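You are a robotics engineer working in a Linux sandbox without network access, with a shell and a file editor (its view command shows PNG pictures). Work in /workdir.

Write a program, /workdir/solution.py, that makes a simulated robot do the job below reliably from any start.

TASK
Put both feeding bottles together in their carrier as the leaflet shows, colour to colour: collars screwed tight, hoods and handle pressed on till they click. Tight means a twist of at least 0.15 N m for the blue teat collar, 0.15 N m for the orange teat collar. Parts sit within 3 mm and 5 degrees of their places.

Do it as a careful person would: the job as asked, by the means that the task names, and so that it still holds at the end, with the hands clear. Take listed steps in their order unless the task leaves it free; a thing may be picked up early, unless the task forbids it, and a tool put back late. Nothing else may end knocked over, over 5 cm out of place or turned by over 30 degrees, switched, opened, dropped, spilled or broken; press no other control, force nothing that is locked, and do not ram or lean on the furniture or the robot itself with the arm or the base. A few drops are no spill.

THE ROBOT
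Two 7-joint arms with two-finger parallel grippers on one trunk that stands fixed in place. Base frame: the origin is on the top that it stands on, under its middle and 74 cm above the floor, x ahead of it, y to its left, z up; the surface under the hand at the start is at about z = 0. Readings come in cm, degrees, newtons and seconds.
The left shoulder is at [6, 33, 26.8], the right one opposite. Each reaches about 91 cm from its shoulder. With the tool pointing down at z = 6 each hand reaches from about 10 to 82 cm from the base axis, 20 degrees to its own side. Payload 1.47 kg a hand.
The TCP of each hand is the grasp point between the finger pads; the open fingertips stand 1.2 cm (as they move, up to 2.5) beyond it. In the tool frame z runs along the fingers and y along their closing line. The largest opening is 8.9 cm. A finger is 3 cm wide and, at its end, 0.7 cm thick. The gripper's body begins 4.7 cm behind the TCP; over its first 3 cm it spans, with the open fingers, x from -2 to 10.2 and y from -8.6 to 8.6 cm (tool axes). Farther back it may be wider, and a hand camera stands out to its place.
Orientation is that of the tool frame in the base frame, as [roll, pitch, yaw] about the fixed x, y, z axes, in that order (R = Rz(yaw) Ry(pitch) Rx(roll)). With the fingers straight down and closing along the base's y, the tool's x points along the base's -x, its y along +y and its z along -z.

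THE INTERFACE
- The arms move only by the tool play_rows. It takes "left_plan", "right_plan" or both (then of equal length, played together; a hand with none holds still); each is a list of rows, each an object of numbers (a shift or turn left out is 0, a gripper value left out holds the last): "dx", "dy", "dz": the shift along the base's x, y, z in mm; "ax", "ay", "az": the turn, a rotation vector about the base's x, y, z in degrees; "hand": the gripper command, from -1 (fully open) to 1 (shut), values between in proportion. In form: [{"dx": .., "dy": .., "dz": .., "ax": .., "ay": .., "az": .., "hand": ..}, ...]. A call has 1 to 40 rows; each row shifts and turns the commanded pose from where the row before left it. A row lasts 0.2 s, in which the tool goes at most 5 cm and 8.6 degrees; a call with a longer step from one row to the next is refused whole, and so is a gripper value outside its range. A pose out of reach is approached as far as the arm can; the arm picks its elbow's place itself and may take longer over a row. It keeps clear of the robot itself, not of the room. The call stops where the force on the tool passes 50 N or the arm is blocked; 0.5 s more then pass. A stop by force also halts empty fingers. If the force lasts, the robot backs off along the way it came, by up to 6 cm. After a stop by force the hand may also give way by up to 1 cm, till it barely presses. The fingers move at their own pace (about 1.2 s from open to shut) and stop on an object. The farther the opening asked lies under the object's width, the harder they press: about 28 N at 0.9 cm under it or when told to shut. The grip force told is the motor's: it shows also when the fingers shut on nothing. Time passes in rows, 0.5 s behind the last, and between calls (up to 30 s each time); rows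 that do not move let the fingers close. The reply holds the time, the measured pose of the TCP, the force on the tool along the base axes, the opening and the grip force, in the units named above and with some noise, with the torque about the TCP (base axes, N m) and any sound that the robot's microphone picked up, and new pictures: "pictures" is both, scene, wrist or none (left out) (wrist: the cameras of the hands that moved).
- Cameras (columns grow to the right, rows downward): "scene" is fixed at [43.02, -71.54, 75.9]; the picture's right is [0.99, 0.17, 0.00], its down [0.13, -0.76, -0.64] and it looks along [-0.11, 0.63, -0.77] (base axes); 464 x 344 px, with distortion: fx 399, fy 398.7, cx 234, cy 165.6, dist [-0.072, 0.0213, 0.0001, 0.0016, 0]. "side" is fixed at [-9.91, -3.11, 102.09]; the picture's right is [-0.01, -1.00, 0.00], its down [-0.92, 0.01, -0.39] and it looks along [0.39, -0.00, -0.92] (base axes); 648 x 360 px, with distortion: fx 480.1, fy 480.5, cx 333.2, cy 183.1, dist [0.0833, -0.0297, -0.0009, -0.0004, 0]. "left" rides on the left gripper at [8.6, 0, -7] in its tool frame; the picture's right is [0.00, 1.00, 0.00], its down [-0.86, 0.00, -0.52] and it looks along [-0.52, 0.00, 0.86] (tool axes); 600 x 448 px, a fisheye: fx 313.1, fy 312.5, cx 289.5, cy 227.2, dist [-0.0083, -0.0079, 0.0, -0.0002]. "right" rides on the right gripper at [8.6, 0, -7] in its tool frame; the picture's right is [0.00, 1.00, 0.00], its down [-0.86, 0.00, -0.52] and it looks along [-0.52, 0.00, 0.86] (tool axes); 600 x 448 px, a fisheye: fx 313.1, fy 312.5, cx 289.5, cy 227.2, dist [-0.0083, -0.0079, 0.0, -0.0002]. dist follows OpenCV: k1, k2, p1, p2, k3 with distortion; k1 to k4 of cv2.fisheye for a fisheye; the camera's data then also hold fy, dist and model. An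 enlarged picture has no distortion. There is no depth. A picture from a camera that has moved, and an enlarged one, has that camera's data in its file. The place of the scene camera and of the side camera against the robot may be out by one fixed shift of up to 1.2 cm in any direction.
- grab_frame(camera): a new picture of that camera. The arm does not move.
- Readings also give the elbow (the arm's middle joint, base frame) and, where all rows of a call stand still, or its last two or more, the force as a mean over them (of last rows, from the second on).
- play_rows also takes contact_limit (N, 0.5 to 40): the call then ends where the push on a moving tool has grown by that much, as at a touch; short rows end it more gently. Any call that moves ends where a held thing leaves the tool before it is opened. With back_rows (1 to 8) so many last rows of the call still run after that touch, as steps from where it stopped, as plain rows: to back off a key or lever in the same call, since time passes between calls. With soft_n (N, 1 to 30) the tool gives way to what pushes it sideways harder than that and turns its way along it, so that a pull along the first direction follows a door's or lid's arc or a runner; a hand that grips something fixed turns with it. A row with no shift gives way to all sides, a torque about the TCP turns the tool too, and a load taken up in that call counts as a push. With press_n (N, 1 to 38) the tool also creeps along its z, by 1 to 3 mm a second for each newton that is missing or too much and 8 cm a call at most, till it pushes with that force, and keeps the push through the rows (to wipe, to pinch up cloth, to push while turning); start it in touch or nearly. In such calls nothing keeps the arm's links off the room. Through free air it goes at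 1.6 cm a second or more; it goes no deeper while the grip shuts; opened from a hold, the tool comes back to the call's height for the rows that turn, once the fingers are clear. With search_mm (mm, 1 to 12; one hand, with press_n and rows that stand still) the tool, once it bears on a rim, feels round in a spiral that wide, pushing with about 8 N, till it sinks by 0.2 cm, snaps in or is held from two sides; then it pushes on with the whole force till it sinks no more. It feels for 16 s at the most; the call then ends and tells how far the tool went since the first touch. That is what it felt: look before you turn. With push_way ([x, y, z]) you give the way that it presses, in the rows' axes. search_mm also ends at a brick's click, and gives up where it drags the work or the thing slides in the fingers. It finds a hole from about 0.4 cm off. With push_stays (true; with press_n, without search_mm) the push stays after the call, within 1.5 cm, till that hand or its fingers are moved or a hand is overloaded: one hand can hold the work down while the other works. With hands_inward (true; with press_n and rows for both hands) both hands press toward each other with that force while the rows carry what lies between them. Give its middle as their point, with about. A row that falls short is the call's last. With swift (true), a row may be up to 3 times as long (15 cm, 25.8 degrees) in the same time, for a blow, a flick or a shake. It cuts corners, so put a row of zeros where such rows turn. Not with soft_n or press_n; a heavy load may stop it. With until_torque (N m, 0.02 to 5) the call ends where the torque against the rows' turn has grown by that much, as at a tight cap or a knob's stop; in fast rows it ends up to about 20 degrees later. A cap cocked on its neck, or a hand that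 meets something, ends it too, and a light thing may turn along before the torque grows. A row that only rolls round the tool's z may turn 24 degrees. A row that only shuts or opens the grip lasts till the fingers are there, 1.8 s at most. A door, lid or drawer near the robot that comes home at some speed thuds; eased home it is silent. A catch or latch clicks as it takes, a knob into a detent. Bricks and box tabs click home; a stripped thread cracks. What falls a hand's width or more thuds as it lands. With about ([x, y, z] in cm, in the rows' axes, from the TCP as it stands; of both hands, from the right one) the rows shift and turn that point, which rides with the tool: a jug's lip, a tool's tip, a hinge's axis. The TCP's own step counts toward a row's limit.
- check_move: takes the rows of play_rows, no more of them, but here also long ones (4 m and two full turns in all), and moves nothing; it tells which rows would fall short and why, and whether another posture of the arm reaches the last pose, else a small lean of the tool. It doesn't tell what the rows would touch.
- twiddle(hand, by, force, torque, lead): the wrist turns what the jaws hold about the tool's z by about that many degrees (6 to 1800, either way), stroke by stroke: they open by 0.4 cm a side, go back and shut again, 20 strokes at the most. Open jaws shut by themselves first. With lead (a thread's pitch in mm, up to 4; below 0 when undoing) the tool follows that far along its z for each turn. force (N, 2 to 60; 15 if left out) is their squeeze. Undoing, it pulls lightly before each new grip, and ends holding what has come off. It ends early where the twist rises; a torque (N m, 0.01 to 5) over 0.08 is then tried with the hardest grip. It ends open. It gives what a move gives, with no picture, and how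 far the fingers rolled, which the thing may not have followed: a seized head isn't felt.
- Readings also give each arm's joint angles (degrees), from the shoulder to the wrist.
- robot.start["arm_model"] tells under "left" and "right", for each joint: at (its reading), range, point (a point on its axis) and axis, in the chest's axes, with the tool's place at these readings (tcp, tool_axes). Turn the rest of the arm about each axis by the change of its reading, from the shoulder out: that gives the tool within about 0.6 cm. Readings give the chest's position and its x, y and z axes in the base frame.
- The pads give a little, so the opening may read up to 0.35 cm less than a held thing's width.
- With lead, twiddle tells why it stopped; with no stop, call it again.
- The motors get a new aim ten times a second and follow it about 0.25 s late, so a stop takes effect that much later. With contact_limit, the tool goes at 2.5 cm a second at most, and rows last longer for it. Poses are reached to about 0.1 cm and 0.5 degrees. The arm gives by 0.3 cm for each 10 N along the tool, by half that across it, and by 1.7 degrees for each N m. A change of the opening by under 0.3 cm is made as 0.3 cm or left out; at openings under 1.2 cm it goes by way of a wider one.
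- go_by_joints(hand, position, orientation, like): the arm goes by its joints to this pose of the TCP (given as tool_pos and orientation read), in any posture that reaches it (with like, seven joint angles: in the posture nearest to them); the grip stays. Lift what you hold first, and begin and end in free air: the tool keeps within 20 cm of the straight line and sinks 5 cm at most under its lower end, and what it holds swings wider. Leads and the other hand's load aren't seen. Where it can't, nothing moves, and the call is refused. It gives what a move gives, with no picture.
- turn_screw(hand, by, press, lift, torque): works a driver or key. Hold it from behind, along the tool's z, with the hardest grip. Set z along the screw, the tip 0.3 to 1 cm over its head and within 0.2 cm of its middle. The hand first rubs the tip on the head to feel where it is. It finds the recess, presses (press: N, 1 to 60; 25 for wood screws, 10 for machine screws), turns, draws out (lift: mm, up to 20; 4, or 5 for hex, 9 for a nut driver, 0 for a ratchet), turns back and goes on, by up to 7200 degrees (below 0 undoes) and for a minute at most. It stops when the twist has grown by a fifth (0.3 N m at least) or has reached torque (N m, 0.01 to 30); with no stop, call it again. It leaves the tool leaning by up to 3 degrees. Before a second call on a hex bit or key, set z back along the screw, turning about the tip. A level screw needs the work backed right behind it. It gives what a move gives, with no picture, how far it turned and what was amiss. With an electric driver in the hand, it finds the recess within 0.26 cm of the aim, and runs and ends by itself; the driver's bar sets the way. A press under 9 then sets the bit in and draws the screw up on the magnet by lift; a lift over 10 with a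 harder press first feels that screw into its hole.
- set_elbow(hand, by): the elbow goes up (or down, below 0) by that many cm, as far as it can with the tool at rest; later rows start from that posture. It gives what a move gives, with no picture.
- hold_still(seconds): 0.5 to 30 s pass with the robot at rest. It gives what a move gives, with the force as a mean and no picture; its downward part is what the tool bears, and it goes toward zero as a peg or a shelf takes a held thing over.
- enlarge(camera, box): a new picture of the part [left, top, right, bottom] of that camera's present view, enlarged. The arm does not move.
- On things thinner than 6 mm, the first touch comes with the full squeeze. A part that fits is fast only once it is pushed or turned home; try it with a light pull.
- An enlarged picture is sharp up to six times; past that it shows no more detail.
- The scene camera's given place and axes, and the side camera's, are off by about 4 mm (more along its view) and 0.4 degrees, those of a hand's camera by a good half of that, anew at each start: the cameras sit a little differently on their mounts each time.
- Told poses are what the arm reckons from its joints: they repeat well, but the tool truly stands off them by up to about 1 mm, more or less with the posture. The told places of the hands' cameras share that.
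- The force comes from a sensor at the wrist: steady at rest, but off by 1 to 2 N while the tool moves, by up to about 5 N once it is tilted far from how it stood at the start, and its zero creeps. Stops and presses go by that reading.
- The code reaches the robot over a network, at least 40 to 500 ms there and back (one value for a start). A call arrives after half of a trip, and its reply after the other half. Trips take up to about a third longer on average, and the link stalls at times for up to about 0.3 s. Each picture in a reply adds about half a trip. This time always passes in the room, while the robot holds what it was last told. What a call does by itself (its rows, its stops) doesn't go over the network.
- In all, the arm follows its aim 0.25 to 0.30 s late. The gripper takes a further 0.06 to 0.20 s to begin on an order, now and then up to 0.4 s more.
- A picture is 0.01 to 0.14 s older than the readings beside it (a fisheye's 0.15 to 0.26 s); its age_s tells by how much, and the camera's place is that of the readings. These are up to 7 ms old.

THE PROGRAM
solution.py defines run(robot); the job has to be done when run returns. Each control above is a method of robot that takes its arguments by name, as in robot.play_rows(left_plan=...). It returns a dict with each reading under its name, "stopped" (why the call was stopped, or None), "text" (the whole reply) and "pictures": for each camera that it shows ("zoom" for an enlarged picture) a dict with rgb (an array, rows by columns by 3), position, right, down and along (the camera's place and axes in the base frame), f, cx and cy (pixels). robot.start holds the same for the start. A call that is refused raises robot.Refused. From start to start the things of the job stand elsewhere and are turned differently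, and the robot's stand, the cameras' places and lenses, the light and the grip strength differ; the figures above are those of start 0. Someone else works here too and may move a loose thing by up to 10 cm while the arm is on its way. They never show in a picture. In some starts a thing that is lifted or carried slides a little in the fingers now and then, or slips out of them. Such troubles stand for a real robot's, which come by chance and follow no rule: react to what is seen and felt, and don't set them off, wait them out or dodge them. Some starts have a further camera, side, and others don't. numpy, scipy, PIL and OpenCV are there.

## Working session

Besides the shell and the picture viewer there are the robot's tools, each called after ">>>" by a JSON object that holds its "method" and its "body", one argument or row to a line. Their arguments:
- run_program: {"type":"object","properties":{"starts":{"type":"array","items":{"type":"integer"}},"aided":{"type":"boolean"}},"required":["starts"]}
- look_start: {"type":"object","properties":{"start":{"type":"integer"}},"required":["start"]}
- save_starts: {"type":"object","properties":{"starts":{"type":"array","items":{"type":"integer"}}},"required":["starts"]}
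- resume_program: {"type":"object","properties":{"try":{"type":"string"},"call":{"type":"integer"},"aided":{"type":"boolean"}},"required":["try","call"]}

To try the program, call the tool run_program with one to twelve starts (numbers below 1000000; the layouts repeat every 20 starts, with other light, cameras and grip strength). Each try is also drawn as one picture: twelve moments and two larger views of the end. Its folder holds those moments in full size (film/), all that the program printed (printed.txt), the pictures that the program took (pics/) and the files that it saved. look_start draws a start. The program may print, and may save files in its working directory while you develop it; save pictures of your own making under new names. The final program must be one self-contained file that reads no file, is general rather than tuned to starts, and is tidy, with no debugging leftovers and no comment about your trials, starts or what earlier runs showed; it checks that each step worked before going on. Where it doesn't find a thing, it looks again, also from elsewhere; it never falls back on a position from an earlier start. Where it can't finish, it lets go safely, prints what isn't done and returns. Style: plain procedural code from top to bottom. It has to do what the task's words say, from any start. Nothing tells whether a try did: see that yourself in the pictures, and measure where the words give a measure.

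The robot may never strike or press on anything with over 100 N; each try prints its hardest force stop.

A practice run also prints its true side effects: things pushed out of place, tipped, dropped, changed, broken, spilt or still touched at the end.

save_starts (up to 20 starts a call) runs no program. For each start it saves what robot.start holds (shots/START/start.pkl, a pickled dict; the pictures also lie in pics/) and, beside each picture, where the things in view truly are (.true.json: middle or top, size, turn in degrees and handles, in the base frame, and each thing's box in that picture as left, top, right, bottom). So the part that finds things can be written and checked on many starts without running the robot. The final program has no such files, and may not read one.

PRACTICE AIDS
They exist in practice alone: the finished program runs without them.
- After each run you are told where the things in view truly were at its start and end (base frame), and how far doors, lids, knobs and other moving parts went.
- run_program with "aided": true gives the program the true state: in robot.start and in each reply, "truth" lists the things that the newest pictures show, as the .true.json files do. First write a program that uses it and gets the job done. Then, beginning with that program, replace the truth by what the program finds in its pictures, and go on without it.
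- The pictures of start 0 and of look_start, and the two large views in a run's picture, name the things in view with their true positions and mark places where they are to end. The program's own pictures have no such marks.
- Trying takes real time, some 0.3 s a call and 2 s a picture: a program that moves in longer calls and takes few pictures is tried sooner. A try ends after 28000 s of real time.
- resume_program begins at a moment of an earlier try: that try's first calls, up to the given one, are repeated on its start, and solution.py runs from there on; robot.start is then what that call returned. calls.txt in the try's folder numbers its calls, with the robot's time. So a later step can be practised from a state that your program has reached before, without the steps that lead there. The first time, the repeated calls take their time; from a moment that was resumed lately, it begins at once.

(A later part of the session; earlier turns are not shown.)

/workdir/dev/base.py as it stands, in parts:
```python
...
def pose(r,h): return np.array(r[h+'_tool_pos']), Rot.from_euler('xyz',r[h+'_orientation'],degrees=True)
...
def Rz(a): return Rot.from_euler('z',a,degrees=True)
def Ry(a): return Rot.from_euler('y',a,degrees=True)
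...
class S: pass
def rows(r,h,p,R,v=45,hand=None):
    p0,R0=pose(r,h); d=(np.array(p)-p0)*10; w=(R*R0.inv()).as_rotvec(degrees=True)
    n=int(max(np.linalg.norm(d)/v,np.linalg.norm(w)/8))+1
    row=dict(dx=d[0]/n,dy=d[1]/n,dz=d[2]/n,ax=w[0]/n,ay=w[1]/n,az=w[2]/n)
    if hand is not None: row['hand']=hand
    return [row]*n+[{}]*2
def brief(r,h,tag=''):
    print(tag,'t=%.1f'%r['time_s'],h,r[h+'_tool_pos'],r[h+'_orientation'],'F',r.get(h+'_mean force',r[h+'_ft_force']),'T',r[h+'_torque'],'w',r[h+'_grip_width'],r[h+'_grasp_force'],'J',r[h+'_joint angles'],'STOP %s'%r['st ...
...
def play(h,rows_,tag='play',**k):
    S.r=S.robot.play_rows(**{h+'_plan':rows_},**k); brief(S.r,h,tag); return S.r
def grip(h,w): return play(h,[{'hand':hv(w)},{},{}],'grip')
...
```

```bash
cd /workdir; sed -e 's/ J \[.*//' runs/007_start0/printed.txt | cut -c1-200 | head -28
```

```text
grip t=213.4 right [32.67, -0.8, 12.96] [180.0, -0.2, -120.3] F [0.0, -0.12, 0.11] T [0.06, -0.02, 0.0] w 6.0 0.0
play t=217.7 right [32.66, -0.85, 12.58] [179.8, -0.3, -179.8] F [-0.14, -0.12, 0.05] T [0.01, -0.05, 0.0] w 6.0 0.2
play t=219.7 right [32.66, -0.84, 12.59] [179.8, -0.2, -179.8] F [-0.11, -0.07, 0.14] T [0.02, -0.02, 0.0] w 4.75 27.6
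play t=222.3 right [32.74, -0.71, 12.48] [179.8, -0.3, 120.0] F [-3.21, -3.17, 15.14] T [-0.15, 0.16, 0.0] w 4.75 27.9
   TRUE [('bottle carrie', [27.1, -0.1, 1.7], -7.0, 0), ('blue feeding ', [32.7, -0.7, 5.8], -67.0, 0), ('blue teat col', [32.7, -0.7, 11.3], 100.0, 0)]
play t=225.3 right [32.78, -0.66, 12.38] [179.9, -0.9, 60.3] F [-1.87, -2.65, 14.75] T [0.02, 0.06, 0.0] w 4.75 27.2
   TRUE [('bottle carrie', [27.1, -0.1, 1.7], -7.0, 0), ('blue feeding ', [32.7, -0.7, 5.8], -68.0, 1), ('blue teat col', [32.8, -0.6, 11.3], 41.0, 1)]
play t=228.4 right [32.82, -0.67, 12.3] [-179.8, -0.5, 0.3] F [-1.97, -2.45, 14.95] T [-0.09, -0.06, 0.0] w 4.75 27.1
   TRUE [('bottle carrie', [27.1, -0.1, 1.7], -7.0, 0), ('blue feeding ', [32.7, -0.7, 5.8], -69.0, 1), ('blue teat col', [32.8, -0.7, 11.2], -19.0, 1)]
play t=231.4 right [32.77, -0.65, 12.18] [-179.8, -0.3, -59.7] F [-1.85, -1.61, 14.69] T [-0.05, 0.08, 0.01] w 4.75 27.1
   TRUE [('bottle carrie', [27.1, 0.0, 1.7], -7.0, 0), ('blue feeding ', [32.7, -0.6, 5.8], -70.0, 0), ('blue teat col', [32.7, -0.6, 11.2], -79.0, 0)]
play t=234.8 right [32.8, -0.63, 12.07] [179.7, 0.1, -119.9] F [-1.71, -2.09, 14.58] T [0.07, 0.06, 0.03] w 4.75 27.1
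   TRUE [('bottle carrie', [27.1, 0.0, 1.7], -7.0, 0), ('blue feeding ', [32.7, -0.6, 5.8], -75.0, 0), ('blue teat col', [32.8, -0.6, 11.1], -139.0, 0)]
grip t=237.6 right [32.79, -0.66, 12.08] [179.8, 0.0, -120.0] F [-0.17, -0.21, 0.14] T [0.04, -0.04, 0.0] w 6.05 0.0
play t=241.8 right [32.63, -0.9, 11.19] [179.6, -0.2, -179.7] F [0.15, 0.02, 0.0] T [0.04, 0.0, -0.01] w 6.05 0.1
play t=243.8 right [32.64, -0.91, 11.21] [179.8, -0.2, -179.8] F [-0.06, -0.01, 0.11] T [0.06, -0.01, 0.0] w 4.73 27.5
play t=247.6 right [32.83, -0.58, 11.17] [179.6, -0.3, 120.3] F [-1.81, -1.57, 14.63] T [-0.07, 0.11, 0.02] w 4.73 27.1
   TRUE [('bottle carrie', [27.3, 0.3, 1.7], -9.0, 0), ('blue feeding ', [32.8, -0.6, 5.8], -134.0, 0), ('blue teat col', [32.8, -0.6, 11.1], 160.0, 0)]
play t=252.3 right [32.86, -0.53, 11.15] [179.8, -0.8, 60.2] F [-1.35, -1.25, 14.86] T [0.05, 0.03, 0.02] w 4.73 27.4
   TRUE [('bottle carrie', [27.3, 0.3, 1.7], -10.0, 0), ('blue feeding ', [32.8, -0.5, 5.8], 166.0, 0), ('blue teat col', [32.8, -0.5, 11.1], 100.0, 0)]
play t=257.0 right [32.89, -0.52, 11.14] [-179.8, -1.1, 0.0] F [0.1, -0.51, 14.99] T [-0.13, -0.03, 0.0] w 4.73 27.0
   TRUE [('bottle carrie', [27.3, 0.5, 1.7], -11.0, 0), ('blue feeding ', [32.9, -0.5, 5.8], 106.0, 0), ('blue teat col', [32.9, -0.5, 11.1], 39.0, 0)]
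play t=261.2 right [32.88, -0.54, 11.14] [-179.6, -0.2, -60.0] F [-0.65, -1.41, 15.12] T [0.01, -0.02, -0.03] w 4.73 27.6
   TRUE [('bottle carrie', [27.3, 0.5, 1.7], -11.0, 0), ('blue feeding ', [32.9, -0.5, 5.8], 46.0, 0), ('blue teat col', [32.9, -0.5, 11.1], -21.0, 0)]
play t=265.6 right [32.88, -0.56, 11.13] [-179.7, 0.5, -119.7] F [-0.06, -0.74, 14.59] T [0.01, 0.01, 0.01] w 4.73 27.8
   TRUE [('bottle carrie', [27.3, 0.5, 1.7], -11.0, 0), ('blue feeding ', [32.9, -0.5, 5.8], -14.0, 0), ('blue teat col', [32.9, -0.5, 11.1], -81.0, 0)]
grip t=268.3 right [32.94, -0.6, 11.13] [-179.7, 0.4, -119.8] F [-0.16, -0.25, -0.14] T [0.04, -0.02, 0.0] w 6.0 0.0
play t=272.6 right [32.62, -0.78, 10.4] [179.7, -0.1, -179.6] F [0.06, 0.54, 4.34] T [-0.01, -0.05, 0.01] w 6.0 0.2
```

```bash
cd /workdir; cat > dev/kin.py <<'E'
import sys; sys.path.insert(0,'/workdir/dev')
from base import *
import json
def rodr(a,t):
    K=np.array([[0,-a[2],a[1]],[a[2],0,-a[0]],[-a[1],a[0],0]]); return np.eye(3)+np.sin(t)*K+(1-np.cos(t))*K@K
def fk(m,q):
    R=np.eye(3); t=np.array([0,0,26.8]); P=[];A=[]
    for p,a,d in zip(np.array(m['point']),np.array(m['axis']),np.radians(np.array(q)-m['at'])):
        P.append(R@p+t); A.append(R@a); Q=rodr(a/np.linalg.norm(a),d); t=t+R@(p-Q@p); R=R@Q
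    return R@np.array(m['tcp'])+t,R@np.array(m['tool_axes']).T,np.array(P),np.array(A)
def ik(m,p,R,q,it=100):
    q=np.array(q,float); lo,hi=np.array(m['range']).T
    for i in range(it):
        x,M,P,A=fk(m,q); e=np.r_[p-x,20*Rot.from_matrix(R@M.T).as_rotvec()]
        if np.linalg.norm(e)<0.02: return q
        J=np.vstack([np.cross(A,x-P).T,20*A.T]); w=np.ones(7)
        for k in range(2):
            Jw=J*w; d=w*(Jw.T@np.linalg.solve(Jw@Jw.T+1*np.eye(6),e)); d=np.degrees(d)
            w[((q>=hi-3)&(d>0))|((q<=lo+3)&(d<0))]=0
        d*=min(1,20/np.abs(d).max()); q=np.clip(q+d,lo+3,hi-3)
    return None
def things(s):
    th={}
    for c in ['scene','side','left','right']:
        for t in json.load(open(f'/workdir/shots/{s}/pics/000_{c}.true.json'))['things']: th[(t['name'],tuple(t['centre']))]=t
    return list(th.values())
def start(s): return pickle.load(open(f'/workdir/shots/{s}/start.pkl','rb'))
E
cat > tmp/k1.py <<'E'
import sys; sys.path.insert(0,'/workdir/dev')
from kin import *
np.set_printoptions(precision=1,suppress=True,linewidth=200)
M=start(0)['arm_model']
for h in M:
    x,R,P,A=fk(M[h],[0]*7); print(h,x,R,P,A,sep='\n')
print(fk(M['right'],[24.8,-93.6,-87.4,175.5,-87.8,93.8,-139.9])[:3])
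for s in range(20):
    o=[]
    for t in things(s):
        if 'tray' in t['name'] or 'leaf' in t['name'] or t['name']=='bottle carrier': continue
        c=np.array(t['centre'][:2]); d=np.linalg.norm(c-[6,33*np.sign(c[1]-5)])
        if d<21: o.append((t['name'],t['centre'][:2],round(d,1)))
    print(s,o)
m=M['right']; rng=np.random.default_rng(0)
for d in (12,14,16,18,20,23,26):
    p=np.array([6+d,-33,3.1]); sol=[]
    for k in range(40):
        q=ik(m,p,(Rz(-90)*D).as_matrix(),rng.uniform(*np.array(m['range']).T)*0.7)
        if q is not None: sol.append(q)
    sol.sort(key=lambda q:-fk(m,q)[2][3][2]); print(d,len(sol),[(q,fk(m,q)[2][3]) for q in sol[:1]])
E
python3 tmp/k1.py
```

```text
left
[ -4.1  33.  115. ]
[[-1.  0.  0.]
 [-0. -1. -0.]
 [ 0. -0.  1.]]
[[  6.   33.   26.8]
 [  6.   33.   26.8]
 [  6.   33.   56.1]
 [ 11.2  33.   56.1]
 [  3.5  33.   90.4]
 [  3.5  33.   90.4]
 [ -4.1  33.  100.1]]
[[ 0.  0. -1.]
 [ 0.  1.  0.]
 [ 0. -0. -1.]
 [-0.  1.  0.]
 [ 0.  0. -1.]
 [ 0.  1.  0.]
 [-0.  0. -1.]]
right
[ -4.1 -33.  115. ]
[[-1. -0. -0.]
 [ 0. -1.  0.]
 [-0.  0.  1.]]
[[  6.  -33.   26.8]
 [  6.  -33.   26.8]
 [  6.  -33.   56.1]
 [ 11.3 -33.   56.1]
 [  3.5 -33.   90.4]
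 [  3.5 -33.   90.4]
 [ -4.1 -33.  100.1]]
[[ 0.  0.  1.]
 [-0.  1.  0.]
 [-0.  0.  1.]
 [ 0.  1. -0.]
 [ 0.  0.  1.]
 [-0.  1. -0.]
 [-0.  0.  1.]]
(array([ 23.5, -42.9,   3.1]), array([[-0.9,  0.3,  0. ],
       [ 0.3,  0.9, -0. ],
       [-0. , -0. , -1. ]]), array([[  6. , -33. ,  26.8],
       [  6. , -33. ,  26.8],
       [-20.5, -45.3,  25. ],
       [-18.4, -50. ,  25.2],
       [ 16.4, -45.4,  27.8],
       [ 16.4, -45.4,  27.8],
       [ 23.5, -42.8,  18.1]]))
0 [('blue teat collar', [23.5, -42.9], np.float64(20.1)), ('blue bottle hood', [21.1, 31.6], np.float64(15.2)), ('orange bottle hood', [24.7, -28.9], np.float64(19.1))]
1 [('blue teat collar', [26.9, -33.8], np.float64(20.9)), ('orange teat collar', [23.8, 34.9], np.float64(17.9))]
2 [('blue teat collar', [25.7, -35.8], np.float64(19.9)), ('blue bottle hood', [21.8, 34.2], np.float64(15.8))]
3 [('blue teat collar', [24.9, -27.8], np.float64(19.6))]
4 [('blue teat collar', [21.1, -42.0], np.float64(17.6)), ('blue bottle hood', [23.2, 42.4], np.float64(19.6)), ('orange teat collar', [20.9, 28.6], np.float64(15.5)), ('orange bottle hood', [19.1, -28.2], np.float64(14.0))]
5 [('blue teat collar', [24.7, -41.6], np.float64(20.6))]
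6 [('blue teat collar', [24.1, -33.0], np.float64(18.1)), ('orange teat collar', [23.6, 26.2], np.float64(18.9))]
7 [('blue teat collar', [19.8, -31.3], np.float64(13.9)), ('orange teat collar', [21.0, 35.8], np.float64(15.3))]
8 [('orange teat collar', [25.7, 33.8], np.float64(19.7))]
9 [('blue teat collar', [20.1, -38.7], np.float64(15.2)), ('blue bottle hood', [20.1, 41.8], np.float64(16.6)), ('orange teat collar', [20.3, 27.8], np.float64(15.2)), ('orange bottle hood', [21.6, -24.8], np.float64(17.6))]
10 [('blue teat collar', [26.2, -37.7], np.float64(20.7)), ('orange bottle hood', [23.8, -23.9], np.float64(20.0))]
11 [('blue teat collar', [24.3, -37.7], np.float64(18.9)), ('orange teat collar', [24.1, 27.7], np.float64(18.9))]
12 [('blue teat collar', [24.2, -29.8], np.float64(18.5)), ('orange teat collar', [23.6, 32.8], np.float64(17.6))]
13 [('blue teat collar', [21.2, -36.9], np.float64(15.7)), ('blue bottle hood', [20.8, 37.7], np.float64(15.5)), ('orange teat collar', [21.9, 23.7], np.float64(18.4)), ('orange bottle hood', [23.9, -23.2], np.float64(20.4))]
14 [('blue teat collar', [24.9, -36.4], np.float64(19.2)), ('blue bottle hood', [23.7, 41.9], np.float64(19.8)), ('orange teat collar', [25.3, 27.9], np.float64(20.0))]
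15 [('teat', [26.6, -33.6], np.float64(20.6)), ('blue bottle hood', [21.4, 27.7], np.float64(16.3)), ('orange bottle hood', [19.3, -36.8], np.float64(13.8))]
16 [('blue bottle hood', [22.4, 30.2], np.float64(16.6))]
17 [('orange teat collar', [23.8, 25.9], np.float64(19.2)), ('orange bottle hood', [23.9, -28.2], np.float64(18.5))]
18 [('blue bottle hood', [22.7, 44.3], np.float64(20.2)), ('orange teat collar', [24.3, 30.4], np.float64(18.5))]
19 [('blue teat collar', [23.8, -36.0], np.float64(18.1)), ('orange teat collar', [25.7, 30.5], np.float64(19.9))]
12 6 [(array([ -21.2,  -11.9,   16.2,  169.2, -171.4,  -22.4,   76.7]), array([  5.5, -31.2,  56.5]))]
14 5 [(array([ 25.8,  -8.2, -21.7, 165.3, 172. , -22.5, 101.6]), array([  7.4, -34.5,  56.5]))]
16 7 [(array([ -40.1,   -5.2,   36.5,  161.5, -172. ,  -22.8,   78.9]), array([  9.2, -31.6,  56.4]))]
18 11 [(array([ 77.7,  -3.3, -74.4, 157.6, 172. , -23.5, 100.6]), array([ 10.9, -34.3,  56.1]))]
20 17 [(array([  51.4,    4. ,  -54.5,  153.5, -172. ,  -24.4,   79.7]), array([ 12.5, -31.7,  55.8]))]
23 18 [(array([ -17.5,  -21.7,   25.2,  176.4,   21.8,   25. , -103.9]), array([  0.5, -28.9,  55.8]))]
26 24 [(array([  9.2, -13.8, -11.3, 171.2,  -7. ,  22.5, -85.3]), array([  4.2, -34.3,  56.5]))]/workdir/dev/kin.py:20: RuntimeWarning: divide by zero encountered in scalar divide
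  d*=min(1,20/np.abs(d).max()); q=np.clip(q+d,lo+3,hi-3)
```

```bash
cd /workdir; sed -i 's|d\*=min(1,20/np.abs(d).max())|d*=min(1,20/(1e-9+np.abs(d).max()))|' dev/kin.py; cat > tmp/k2.py <<'E'
import sys; sys.path.insert(0,'/workdir/dev')
from kin import *
np.set_printoptions(precision=0,suppress=True,linewidth=220)
M=start(0)['arm_model']; rng=np.random.default_rng(0)
def hold(al,t,up):
    z=np.array([-np.cos(np.radians(al))*np.cos(np.radians(t)),-np.sin(np.radians(al))*np.cos(np.radians(t)),-np.sin(np.radians(t))])
    y=np.cross(z,[0,0,1.*up]); y/=np.linalg.norm(y); return np.c_[np.cross(y,z),y,z]
m=M['left']
for p in ([18,2,6],[22,10,6],[30,20,6],[41,20,6],[44,-5,6],[28,0,6]):
  for al in (60,90,120):
    for t,up in ((15,1),):
        sol=[]
        for k in range(14):
            q=ik(m,np.array(p,float),hold(al,t,up),np.r_[rng.uniform(-90,90),rng.uniform(-40,40),rng.uniform(-60,60),rng.uniform(90,170),rng.uniform(-170,170),rng.uniform(-60,150),rng.uniform(-170,170)],60)
            if q is not None and fk(m,q)[2][3][2]>35: sol.append(q)
        sol.sort(key=lambda q:-fk(m,q)[2][4][2]); print(p,al,t,up,len(sol),[(q,fk(m,q)[2][3],fk(m,q)[2][4]) for q in sol[:1]])
E
python3 tmp/k2.py | sed 's/array//g'
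```

```text
[18, 2, 6] 60 15 1 6 [(([ -20.,   26.,   45.,  157.,   78.,   58., -172.]), ([22., 35., 52.]), ([28., 21., 20.]))]
[18, 2, 6] 90 15 1 10 [(([ 105.,   22.,  -57.,  176.,  137.,   94., -172.]), ([ 7., 19., 53.]), ([17., 24., 20.]))]
[18, 2, 6] 120 15 1 1 [(([ -22.,  -23.,  127.,  177., -141.,   71., -158.]), ([-6., 24., 52.]), ([ 5., 20., 19.]))]
[22, 10, 6] 60 15 1 3 [(([  -4.,   19.,   11.,  154.,   64.,   74., -172.]), ([21., 33., 53.]), ([32., 29., 20.]))]
[22, 10, 6] 90 15 1 8 [(([  92.,   51.,  -69.,  175.,  117.,  124., -172.]), ([10.,  9., 44.]), ([21., 32., 20.]))]
[22, 10, 6] 120 15 1 2 [(([-91.,  65.,  47., 178., 118.,  28., 119.]), ([ 9., 61., 36.]), ([16., 33., 16.]))]
[30, 20, 6] 60 15 1 9 [(([   3.,   28.,  -14.,  137.,   50.,   90., -172.]), ([24., 33., 50.]), ([40., 39., 20.]))]
[30, 20, 6] 90 15 1 4 [(([ -46.,   19.,   24.,  157.,   64.,   70., -172.]), ([17., 42., 53.]), ([29., 42., 20.]))]
[30, 20, 6] 120 15 1 6 [(([-114.,  -50.,  112.,  178.,  121.,  123., -172.]), ([20., 13., 44.]), ([18., 38., 20.]))]
[41, 20, 6] 60 15 1 5 [(([  28.,   49.,  -43.,  113.,   65.,  114., -172.]), ([29., 24., 43.]), ([51., 39., 20.]))]
[41, 20, 6] 90 15 1 10 [(([  23.,   34.,  -38.,  137.,   81.,   97., -169.]), ([26., 28., 49.]), ([40., 42., 20.]))]
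[41, 20, 6] 120 15 1 3 [(([  26.,   22.,  -37.,  159.,  110.,   86., -172.]), ([21., 29., 53.]), ([29., 38., 20.]))]
[44, -5, 6] 60 15 1 5 [(([  22.,   45.,   -3.,  104.,   75.,   83., -149.]), ([29., 24., 44.]), ([52., 16., 19.]))]
[44, -5, 6] 90 15 1 7 [(([ -10.,   39.,   36.,  127.,   99.,   49., -165.]), ([28., 34., 47.]), ([42., 17., 19.]))]
[44, -5, 6] 120 15 1 10 [(([  42.,   25.,   -5.,  142.,  155.,   64., -172.]), ([19., 22., 51.]), ([32., 13., 20.]))]
[28, 0, 6] 60 15 1 4 [(([-104.,  -44.,  125.,  139.,   95.,  109., -166.]), ([15., 12., 46.]), ([37., 20., 20.]))]
[28, 0, 6] 90 15 1 9 [(([  57.,   19.,  -28.,  159.,  119.,   81., -172.]), ([16., 22., 53.]), ([27., 22., 20.]))]
[28, 0, 6] 120 15 1 5 [(([ 16.,  15.,  30., 169., 168.,  76., 172.]), ([17., 27., 54.]), ([18., 19., 20.]))]
```

```bash
cd /workdir; cat > dev/t4.py <<'E'
def snap(h,name):
    r=S.robot.grab_frame(camera=h); p=dict(r['pictures'][h]); p['tool']=pose(S.r,h); p['truth']=S.T; p['hand']=h; p['w']=S.r[h+'_grip_width']
    pickle.dump(p,open(name+'.pkl','wb'))
def goto(h,p,R,**k):
    while True:
        rr=rows(S.r,h,p,R)
        if len(rr)<=40: return play(h,rr,'go',**k)
        play(h,rr[:30],'go')
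def run(robot):
    import sys
    sys.stdout=open('log.txt','w')
    S.robot=robot; S.r=robot.start; S.T=robot.start['truth']
    t0=time.time()
    c=[t for t in S.T if t['name']=='bottle carrier'][0]['centre'][:2]
    for h,s in (('left',1),('right',-1)):
        p=pose(S.r,h)[0]; goto(h,[*p[:2],34],D)
        goto(h,[34,32*s,34],Rz(10*s)*Ry(25)*D)
    for h in ('left','right'): snap(h,'survey_'+h)
    for h,s in (('left',1),('right',-1)):
        goto(h,[*c,24],Rz(10*s)*D); snap(h,'cal0_'+h)
        goto(h,[*c,9],Rz(100*s)*D); snap(h,'cal1_'+h)
        goto(h,[*c,24],Rz(185*s)*D); snap(h,'cal2_'+h)
        goto(h,[*c,24],Rz(100*s)*D)
        for i,t in enumerate(S.T):
            xy=np.array(t['centre'][:2])
            if 'tray' in t['name'] or 'leaf' in t['name'] or t['name']=='bottle carrier' or (xy[1]-c[1])*s<0: continue
            goto(h,[*xy,25],Rz(60*s)*D); snap(h,'part%d_%s'%(i,h))
        goto(h,[36,36*s,30],Rz(30*s)*D)
    print('real',time.time()-t0)
    sys.stdout.close(); sys.stdout=sys.__stdout__
E
cat dev/base.py dev/t4.py > solution.py
```

```text
(no output)
```

>>> {"method": "run_program", "body": {
  "starts": [3,7,12,17],
  "aided": true
}}

```text
start 3: the program ran to its end; ended at 56 s after 44 calls; force stops 0; side effects: none; picture: runs/008_start3/film.png
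truly, at the start (base frame, cm): bottle carrier middle [32.4, 13.3, 1.7], turned -4.0 degrees; blue feeding bottle middle [39.2, 55.8, 5.7], turned -78.0 degrees; vent tube middle [41.8, 48.2, 4.6], turned 102.0 degrees; teat middle [35.6, 38.7, 2.5], turned 102.0 degrees; orange feeding bottle middle [32.9, -28.9, 5.7], turned -91.0 degrees; vent tube middle [41.0, -21.1, 4.6], turned 89.0 degrees; teat middle [33.1, -12.9, 2.5], turned 89.0 degrees; blue teat collar middle [24.9, -27.8, 1.6], turned 89.0 degrees; blue bottle hood middle [24.7, 51.8, 2.7], turned 102.0 degrees; orange teat collar middle [27.6, 38.1, 1.6], turned 102.0 degrees; orange bottle hood middle [25.1, -13.8, 2.7], turned 89.0 degrees; carrier handle middle [40.9, -29.6, 9.7], turned 89.0 degrees; bottle leaflet middle [62.4, 12.6, 13.3], turned -89.0 degrees; green drying tray middle [34.0, 46.6, 3.0], turned -78.0 degrees; purple drying tray middle [33.0, -20.9, 3.0], turned -91.0 degrees
truly, at the end (base frame, cm): bottle carrier middle [32.4, 13.3, 1.7], turned -4.0 degrees; blue feeding bottle middle [39.2, 55.8, 5.7], turned -78.0 degrees; vent tube middle [41.8, 48.2, 4.6], turned 102.0 degrees; teat middle [35.6, 38.7, 2.5], turned 102.0 degrees; orange feeding bottle middle [32.9, -28.9, 5.7], turned -91.0 degrees; vent tube middle [41.0, -21.1, 4.6], turned 89.0 degrees; teat middle [33.1, -12.9, 2.5], turned 89.0 degrees; blue teat collar middle [24.9, -27.8, 1.6], turned 89.0 degrees; blue bottle hood middle [24.7, 51.8, 2.7], turned 102.0 degrees; orange teat collar middle [27.6, 38.1, 1.6], turned 102.0 degrees; orange bottle hood middle [25.1, -13.8, 2.7], turned 89.0 degrees; carrier handle middle [40.9, -29.6, 9.7], turned 89.0 degrees; green drying tray middle [34.0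, 46.6, 3.0], turned -78.0 degrees; purple drying tray middle [33.0, -20.9, 3.0], turned -91.0 degrees; bottle leaflet middle [62.4, 12.6, 13.3], turned -89.0 degrees

start 7: the program ran to its end; ended at 60 s after 44 calls; force stops 0; side effects: none; picture: runs/008_start7/film.png
truly, at the start (base frame, cm): bottle carrier middle [27.7, 1.2, 1.7], turned 86.0 degrees; blue feeding bottle middle [38.0, 48.5, 5.7], turned -98.0 degrees; vent tube middle [37.9, 40.5, 4.6], turned 82.0 degrees; teat middle [28.8, 33.7, 2.5], turned 82.0 degrees; orange feeding bottle middle [27.8, -32.7, 5.7], turned -92.0 degrees; vent tube middle [36.1, -25.0, 4.6], turned 88.0 degrees; teat middle [28.4, -16.7, 2.5], turned 88.0 degrees; blue teat collar middle [19.8, -31.3, 1.6], turned 88.0 degrees; blue bottle hood middle [23.0, 49.7, 2.7], turned 82.0 degrees; orange teat collar middle [21.0, 35.8, 1.6], turned 82.0 degrees; orange bottle hood middle [20.4, -17.3, 2.7], turned 88.0 degrees; carrier handle middle [35.8, -33.5, 9.7], turned 88.0 degrees; bottle leaflet middle [56.0, 1.9, 13.3], turned -91.0 degrees; green drying tray middle [29.9, 41.6, 3.0], turned -98.0 degrees; purple drying tray middle [28.1, -24.7, 3.0], turned -92.0 degrees
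truly, at the end (base frame, cm): bottle carrier middle [25.7, 8.6, 1.7], turned 85.0 degrees; blue feeding bottle middle [38.0, 48.5, 5.7], turned -98.0 degrees; vent tube middle [37.9, 40.5, 4.6], turned 82.0 degrees; teat middle [28.8, 33.7, 2.5], turned 82.0 degrees; orange feeding bottle middle [27.8, -32.7, 5.7], turned -92.0 degrees; vent tube middle [36.1, -25.0, 4.6], turned 88.0 degrees; teat middle [28.4, -16.7, 2.5], turned 88.0 degrees; blue teat collar middle [19.8, -31.3, 1.6], turned 88.0 degrees; blue bottle hood middle [23.0, 49.7, 2.7], turned 82.0 degrees; orange teat collar middle [21.0, 35.8, 1.6], turned 82.0 degrees; orange bottle hood middle [20.4, -17.3, 2.7], turned 88.0 degrees; carrier handle middle [35.8, -33.5, 9.7], turned 88.0 degrees; green drying tray middle [29.9, 41.6, 3.0], turned -98.0 degrees; purple drying tray middle [28.1, -24.7, 3.0], turned -92.0 degrees; bottle leaflet middle [56.0, 1.9, 13.3], turned -91.0 degrees

start 12: the program ran to its end; ended at 78 s after 44 calls; force stops 0; side effects: none; picture: runs/008_start12/film.png
truly, at the start (base frame, cm): bottle carrier middle [35.3, 19.7, 1.7], turned 178.0 degrees; blue feeding bottle middle [38.2, 48.2, 5.7], turned -88.0 degrees; vent tube middle [39.4, 40.2, 4.6], turned 92.0 degrees; teat middle [31.6, 32.0, 2.5], turned 92.0 degrees; orange feeding bottle middle [31.9, -32.2, 5.7], turned -100.0 degrees; vent tube middle [41.2, -25.8, 4.6], turned 80.0 degrees; teat middle [34.8, -16.5, 2.5], turned 80.0 degrees; blue teat collar middle [24.2, -29.8, 1.6], turned 80.0 degrees; blue bottle hood middle [23.2, 46.7, 2.7], turned 92.0 degrees; orange teat collar middle [23.6, 32.8, 1.6], turned 92.0 degrees; orange bottle hood middle [26.7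, -16.0, 2.7], turned 80.0 degrees; carrier handle middle [39.6, -34.2, 9.7], turned 80.0 degrees; green drying tray middle [31.4, 40.0, 3.0], turned -88.0 degrees; bottle leaflet middle [62.6, 11.4, 13.3], turned -90.0 degrees; purple drying tray middle [33.3, -24.3, 3.0], turned -100.0 degrees
truly, at the end (base frame, cm): bottle carrier middle [35.3, 19.7, 1.7], turned 178.0 degrees; blue feeding bottle middle [38.2, 48.2, 5.7], turned -88.0 degrees; vent tube middle [39.4, 40.2, 4.6], turned 92.0 degrees; teat middle [31.6, 32.0, 2.5], turned 92.0 degrees; orange feeding bottle middle [31.9, -32.2, 5.7], turned -100.0 degrees; vent tube middle [41.2, -25.8, 4.6], turned 80.0 degrees; teat middle [34.8, -16.5, 2.5], turned 80.0 degrees; blue teat collar middle [24.2, -29.8, 1.6], turned 80.0 degrees; blue bottle hood middle [23.2, 46.7, 2.7], turned 92.0 degrees; orange teat collar middle [23.6, 32.8, 1.6], turned 92.0 degrees; orange bottle hood middle [26.7, -16.0, 2.7], turned 80.0 degrees; carrier handle middle [39.6, -34.2, 9.7], turned 80.0 degrees; green drying tray middle [31.4, 40.0, 3.0], turned -88.0 degrees; purple drying tray middle [33.3, -24.3, 3.0], turned -100.0 degrees; bottle leaflet middle [62.6, 11.4, 13.3], turned -90.0 degrees

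start 17: the program ran to its end; ended at 70 s after 44 calls; force stops 0; side effects: none; picture: runs/008_start17/film.png
truly, at the start (base frame, cm): bottle carrier middle [26.7, -4.3, 1.7], turned -23.0 degrees; blue feeding bottle middle [42.1, 36.6, 5.7], turned -105.0 degrees; vent tube middle [41.1, 28.6, 4.6], turned 75.0 degrees; teat middle [31.3, 22.9, 2.5], turned 75.0 degrees; orange feeding bottle middle [35.5, -40.6, 5.7], turned -75.0 degrees; vent tube middle [41.2, -30.8, 4.6], turned 105.0 degrees; teat middle [31.4, -25.2, 2.5], turned 105.0 degrees; blue teat collar middle [27.5, -41.7, 1.6], turned 105.0 degrees; blue bottle hood middle [27.4, 39.4, 2.7], turned 75.0 degrees; orange teat collar middle [23.8, 25.9, 1.6], turned 75.0 degrees; orange bottle hood middle [23.9, -28.2, 2.7], turned 105.0 degrees; carrier handle middle [43.4, -39.1, 9.7], turned 105.0 degrees; bottle leaflet middle [61.9, -5.0, 13.3], turned -88.0 degrees; green drying tray middle [33.3, 30.6, 3.0], turned -105.0 degrees; purple drying tray middle [33.4, -32.9, 3.0], turned -75.0 degrees
truly, at the end (base frame, cm): bottle carrier middle [26.7, -4.3, 1.7], turned -23.0 degrees; blue feeding bottle middle [42.1, 36.6, 5.7], turned -105.0 degrees; vent tube middle [41.1, 28.6, 4.6], turned 75.0 degrees; teat middle [31.3, 22.9, 2.5], turned 75.0 degrees; orange feeding bottle middle [35.5, -40.6, 5.7], turned -75.0 degrees; vent tube middle [41.2, -30.8, 4.6], turned 105.0 degrees; teat middle [31.4, -25.2, 2.5], turned 105.0 degrees; blue teat collar middle [27.5, -41.7, 1.6], turned 105.0 degrees; blue bottle hood middle [27.4, 39.4, 2.7], turned 75.0 degrees; orange teat collar middle [23.8, 25.9, 1.6], turned 75.0 degrees; orange bottle hood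 middle [23.9, -28.2, 2.7], turned 105.0 degrees; carrier handle middle [43.4, -39.1, 9.7], turned 105.0 degrees; purple drying tray middle [33.4, -32.9, 3.0], turned -75.0 degrees; green drying tray middle [33.3, 30.6, 3.0], turned -105.0 degrees
```

```bash
cd /workdir; tail -qn1 runs/0*/log.txt; grep -h STOP runs/0*/log.txt | cut -c1-400
```

```text
real 119.87648129463196
real 107.8199405670166
real 95.38756346702576
real 101.24306917190552
```

```bash
cd /workdir; cat > dev/pm.py <<'E'
import sys,cv2,numpy as np,pickle
out=sys.argv[1]; cols=int(sys.argv[2]); s=float(sys.argv[3]); t=[]
for f in sys.argv[4:]:
    im=pickle.load(open(f,'rb'))['rgb'][:,:,::-1].copy(); im=cv2.resize(im,None,fx=s,fy=s,interpolation=cv2.INTER_AREA); cv2.putText(im,f[5:-4],(4,14),0,0.45,(0,255,255),1); t.append(im)
while len(t)%cols: t.append(t[0]*0)
cv2.imwrite(out,np.vstack([np.hstack(t[i:i+cols]) for i in range(0,len(t),cols)]))
E
python3 dev/pm.py tmp/m.png 4 0.8 runs/008_start{3,7,12,17}/survey_*.pkl runs/008_start7/cal*left.pkl runs/008_start7/cal0_right.pkl; grep right runs/008_start12/log.txt | sed -e 's/ F .* J / J /' | cut -c1-150 | tail -13
```

```text
go t=5.6 right [46.24, 2.31, 33.99] [180.0, 0.0, -180.0] J [32.7, 11.8, 10.0, 84.1, -2.1, 84.2, -137.3]  
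go t=9.0 right [33.98, -32.02, 33.96] [-179.9, -25.1, 170.1] J [13.0, -17.5, -12.0, 114.7, 1.5, 107.0, -167.7]  
go t=40.5 right [35.29, 17.77, 24.42] [-180.0, -1.1, 170.0] J [22.9, 30.8, 49.5, 83.6, -22.4, 76.6, -96.4]  {'right hand out of reach, approached as f
go t=45.5 right [35.28, 19.6, 8.91] [179.8, -0.1, 79.9] J [35.5, 38.3, 31.9, 92.8, -23.6, 55.6, -4.6]  
go t=50.8 right [35.26, 19.72, 24.02] [-179.9, 0.1, -4.8] J [18.6, 42.8, 65.5, 77.9, -38.4, 83.0, 87.1]  
go t=55.2 right [35.3, 19.77, 24.06] [180.0, 0.1, 79.6] J [15.4, 51.3, 77.7, 76.5, -49.7, 89.1, 7.6]  
go t=59.1 right [31.88, -32.21, 24.92] [179.7, 0.0, 120.2] J [-87.0, 92.0, 136.0, 143.2, -51.6, 117.1, -55.2]  
go t=62.0 right [41.27, -25.79, 25.06] [-179.7, 0.0, 120.2] J [-70.0, 80.8, 124.5, 128.1, -59.8, 110.2, -53.8]  
go t=65.0 right [34.75, -16.49, 24.97] [180.0, -0.2, 120.1] J [-61.1, 75.6, 125.9, 133.9, -53.7, 103.6, -38.1]  
go t=68.8 right [24.19, -29.8, 24.99] [179.8, 0.2, 119.7] J [-117.0, 77.5, 150.6, 155.4, -29.4, 98.9, -68.6]  
go t=71.8 right [26.72, -15.98, 25.0] [-179.9, 0.0, 120.1] J [-101.2, 49.8, 150.2, 147.6, -22.7, 79.1, -57.0]  
go t=74.9 right [39.62, -34.24, 25.01] [-179.9, 0.0, 120.1] J [-109.9, 53.9, 126.9, 135.6, -40.4, 85.4, -84.1]  
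go t=78.0 right [36.02, -35.94, 30.05] [179.9, -0.3, 149.9] J [-109.1, 63.5, 134.8, 132.3, -39.8, 99.6, -111.1]  
```

View /workdir/tmp/m.png

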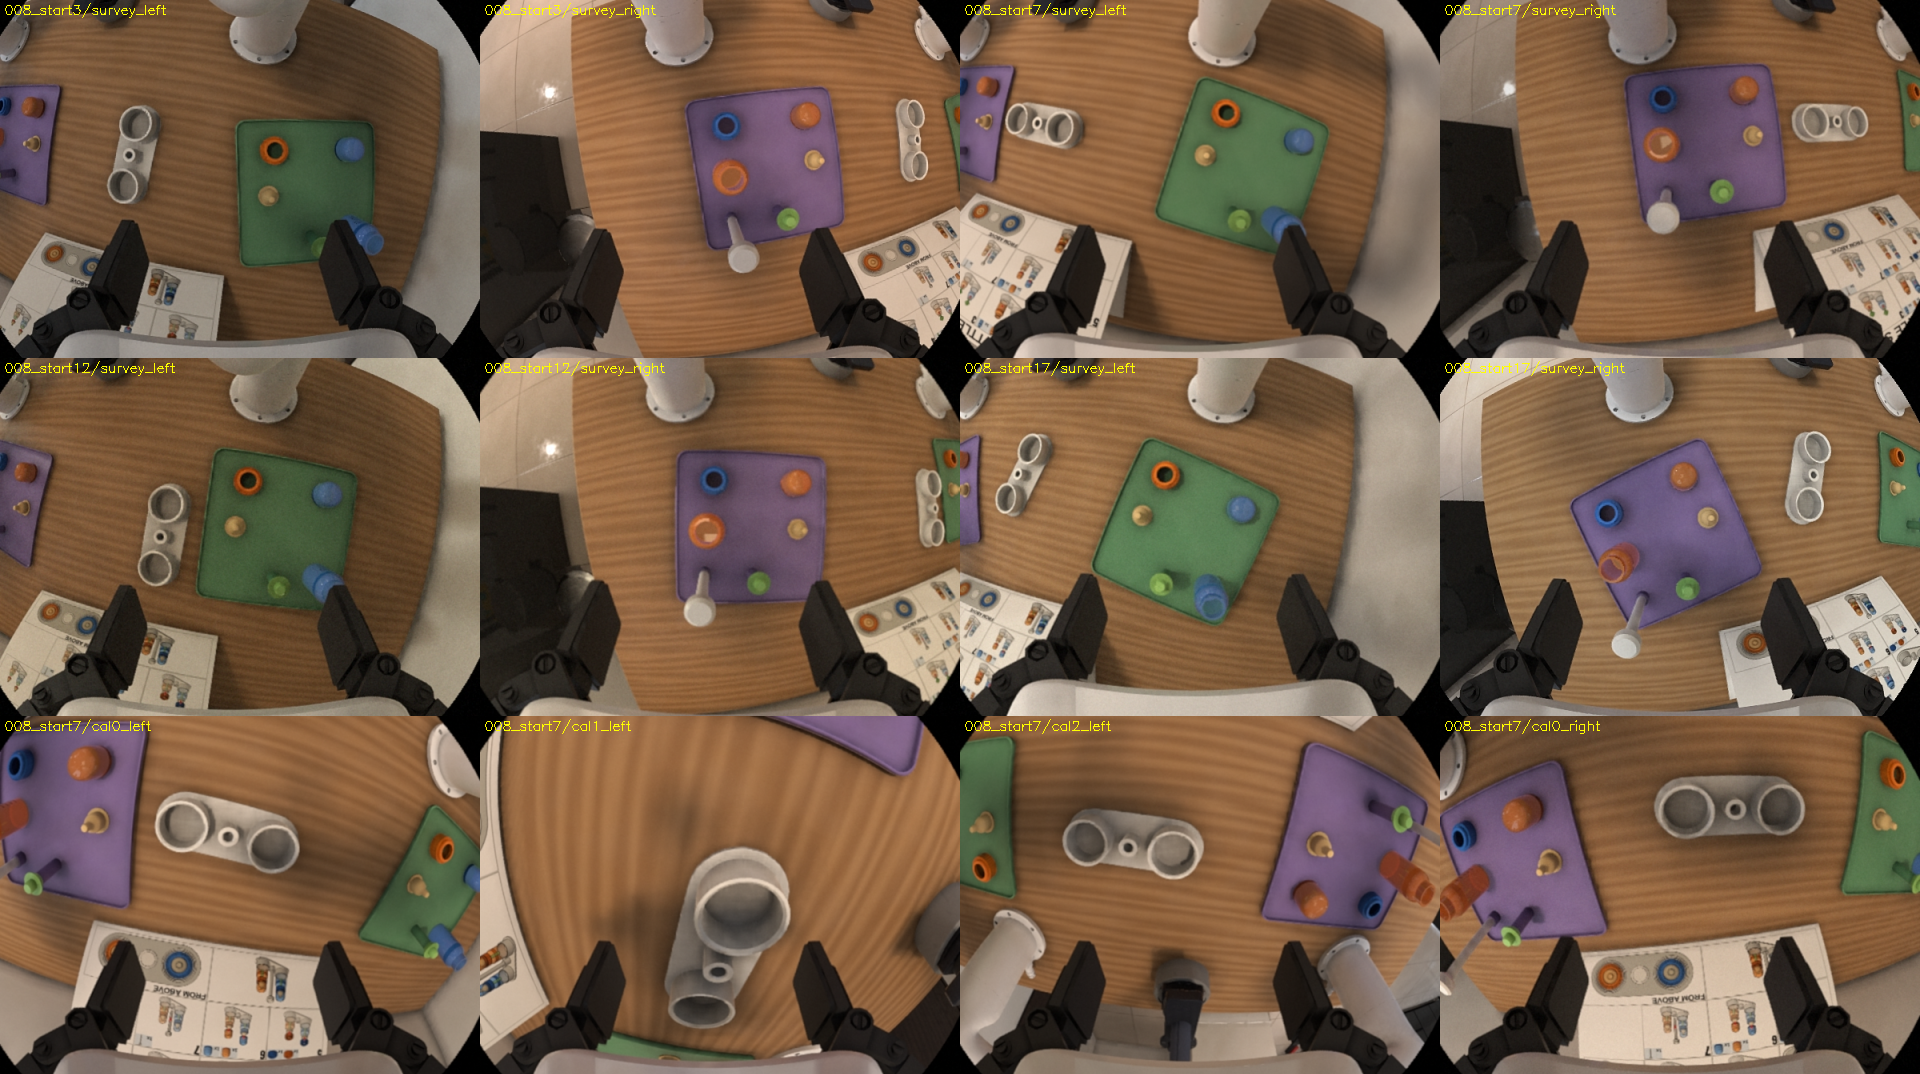

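```bash
cd /workdir; cat >> dev/base.py <<'E'
def goto(h,p,R,**k):
    while True:
        rr=rows(S.r,h,p,R)
        if len(rr)<=40: return play(h,rr,'go',**k)
        play(h,rr[:30],'go')
def gj(h,p,R,like):
    try:
        S.r=S.robot.go_by_joints(hand=h,position=list(map(float,p)),orientation=list(R.as_euler('xyz',degrees=True)),like=list(map(float,like))); brief(S.r,h,'gj')
    except S.robot.Refused as e: print('REFUSED',e)
E
cat > dev/t5.py <<'E'
def hold(al,t,up):
    z=np.array([-np.cos(np.radians(al))*np.cos(np.radians(t)),-np.sin(np.radians(al))*np.cos(np.radians(t)),-np.sin(np.radians(t))])
    y=np.cross(z,[0,0,1.*up]); y/=np.linalg.norm(y); return Rot.from_matrix(np.c_[np.cross(y,z),y,z])
def shot(h,o,name):
    p=dict(S.robot.grab_frame(camera=h)['pictures'][h]); p['tool']=pose(S.r,o); pickle.dump(p,open(name+'.pkl','wb'))
def run(robot):
    import sys
    sys.stdout=open('log.txt','w')
    S.robot=robot; S.r=robot.start
    y=robot.start['left_tool_pos'][1]
    if y>30:
        goto('left',[30,45,32],Rz(30)*D)
        goto('right',[30,-25,28],Rz(-30)*D)
        for d in (25,22,19.8):
            print(d,robot.check_move(right_plan=[dict(dx=(d-30)*10,dy=-63),dict(dz=-250)])['text'][:700])
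        gj('right',[19.8,-31.3,25],Rz(-60)*D,[25,-8,-21,165,172,-22,101])
        goto('right',[19.8,-31.3,12],Rz(-60)*D); goto('right',[19.8,-31.3,6],Rz(-60)*D,pictures='scene')
        goto('right',[19.8,-31.3,25],Rz(-60)*D)
        gj('right',[30,-15,25],Rz(-60)*D,[25,-8,0,130,0,60,-80])
        gj('right',[19.8,-31.3,25],Rz(-60)*D,[25,-8,-21,165,172,-22,101])
        goto('right',[28,0,25],Rz(-60)*D)
        gj('right',[28,0,25],Rz(-150)*D,[55,-8,0,130,0,60,0])
        for d in ([1,0,0],[1,0,0],[-1,0,0],[-.5,0,0],[0,.5,0],[0,.5,0],[0,-1,0],[0,0,-1],[0,0,-20],[0,0,-20],[0,0,1],[0,0,0]):
            print(d); play('right',[dict(dx=d[0],dy=d[1],dz=d[2])]+[{}]*3)
    else:
        goto('right',[35,-15,25],Rz(0)*D)
        gj('left',[35,10,32],hold(90,31,1),[57,19,-28,140,100,81,-160])
        gj('left',[35,16,38],hold(90,-31,1),[57,19,-28,140,100,110,-160])
        gj('left',[35,16,27],hold(90,31,-1),[57,19,-28,140,100,81,0])
        shot('left','right','g0')
        grip('right',6); shot('left','right','g1')
        goto('right',[35,-15,25],Rz(-90)*D); shot('left','right','g2')
        grip('right',2); shot('left','right','g3')
        grip('right',8.88); shot('left','right','g4')
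    sys.stdout.close(); sys.stdout=sys.__stdout__
E
cat dev/base.py dev/t5.py > solution.py
```

```text
(no output)
```

>>> {"method": "run_program", "body": {
  "starts": [0,7]
}}

```text
start 0: the program ran to its end; ended at 21 s after 13 calls; force stops 0; side effects: none; picture: runs/009_start0/film.png
truly, at the start (base frame, cm): bottle carrier middle [27.1, -0.2, 1.7], turned -7.0 degrees; blue feeding bottle middle [34.4, 38.5, 5.7], turned -66.0 degrees; vent tube middle [38.5, 31.6, 4.6], turned 114.0 degrees; teat middle [34.4, 21.1, 2.5], turned 114.0 degrees; orange feeding bottle middle [31.3, -44.6, 5.7], turned -95.0 degrees; vent tube middle [40.0, -37.3, 4.6], turned 85.0 degrees; teat middle [32.7, -28.6, 2.5], turned 85.0 degrees; blue teat collar middle [23.5, -42.9, 1.6], turned 85.0 degrees; blue bottle hood middle [21.1, 31.6, 2.7], turned 114.0 degrees; orange teat collar middle [26.7, 18.7, 1.6], turned 114.0 degrees; orange bottle hood middle [24.7, -28.9, 2.7], turned 85.0 degrees; carrier handle middle [39.3, -45.8, 9.7], turned 85.0 degrees; bottle leaflet middle [60.8, -11.7, 13.3], turned -89.0 degrees; green drying tray middle [31.2, 28.4, 3.0], turned -66.0 degrees; purple drying tray middle [32.0, -36.6, 3.0], turned -95.0 degrees
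truly, at the end (base frame, cm): bottle carrier middle [27.1, -0.2, 1.7], turned -7.0 degrees; blue feeding bottle middle [34.4, 38.5, 5.7], turned -66.0 degrees; vent tube middle [38.5, 31.6, 4.6], turned 114.0 degrees; teat middle [34.4, 21.1, 2.5], turned 114.0 degrees; orange feeding bottle middle [31.3, -44.6, 5.7], turned -95.0 degrees; vent tube middle [40.0, -37.3, 4.6], turned 85.0 degrees; teat middle [32.7, -28.6, 2.5], turned 85.0 degrees; blue teat collar middle [23.5, -42.9, 1.6], turned 85.0 degrees; blue bottle hood middle [21.1, 31.6, 2.7], turned 114.0 degrees; orange teat collar middle [26.7, 18.7, 1.6], turned 114.0 degrees; orange bottle hood middle [24.7, -28.9, 2.7], turned 85.0 degrees; carrier handle middle [39.3, -45.8, 9.7], turned 85.0 degrees; green drying tray middle [31.2, 28.4, 3.0], turned -66.0 degrees; bottle leaflet middle [60.8, -11.7, 13.3], turned -89.0 degrees; purple drying tray middle [32.0, -36.6, 3.0], turned -95.0 degrees

start 7: the program ran to its end; ended at 32 s after 25 calls; force stops 0; side effects: none; picture: runs/009_start7/film.png
truly, at the start (base frame, cm): bottle carrier middle [27.7, 1.2, 1.7], turned 86.0 degrees; blue feeding bottle middle [38.0, 48.5, 5.7], turned -98.0 degrees; vent tube middle [37.9, 40.5, 4.6], turned 82.0 degrees; teat middle [28.8, 33.7, 2.5], turned 82.0 degrees; orange feeding bottle middle [27.8, -32.7, 5.7], turned -92.0 degrees; vent tube middle [36.1, -25.0, 4.6], turned 88.0 degrees; teat middle [28.4, -16.7, 2.5], turned 88.0 degrees; blue teat collar middle [19.8, -31.3, 1.6], turned 88.0 degrees; blue bottle hood middle [23.0, 49.7, 2.7], turned 82.0 degrees; orange teat collar middle [21.0, 35.8, 1.6], turned 82.0 degrees; orange bottle hood middle [20.4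, -17.3, 2.7], turned 88.0 degrees; carrier handle middle [35.8, -33.5, 9.7], turned 88.0 degrees; bottle leaflet middle [56.0, 1.9, 13.3], turned -91.0 degrees; green drying tray middle [29.9, 41.6, 3.0], turned -98.0 degrees; purple drying tray middle [28.1, -24.7, 3.0], turned -92.0 degrees
truly, at the end (base frame, cm): bottle carrier middle [27.7, 1.2, 1.7], turned 86.0 degrees; blue feeding bottle middle [38.0, 48.5, 5.7], turned -98.0 degrees; vent tube middle [37.9, 40.5, 4.6], turned 82.0 degrees; teat middle [28.8, 33.7, 2.5], turned 82.0 degrees; orange feeding bottle middle [27.8, -32.7, 5.7], turned -92.0 degrees; vent tube middle [36.1, -25.0, 4.6], turned 88.0 degrees; teat middle [28.4, -16.7, 2.5], turned 88.0 degrees; blue teat collar middle [19.8, -31.3, 1.6], turned 88.0 degrees; blue bottle hood middle [23.0, 49.7, 2.7], turned 82.0 degrees; orange teat collar middle [21.0, 35.8, 1.6], turned 82.0 degrees; orange bottle hood middle [20.4, -17.3, 2.7], turned 88.0 degrees; carrier handle middle [35.8, -33.5, 9.7], turned 88.0 degrees; bottle leaflet middle [56.0, 1.9, 13.3], turned -91.0 degrees; green drying tray middle [29.9, 41.6, 3.0], turned -98.0 degrees; purple drying tray middle [28.1, -24.7, 3.0], turned -92.0 degrees
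```

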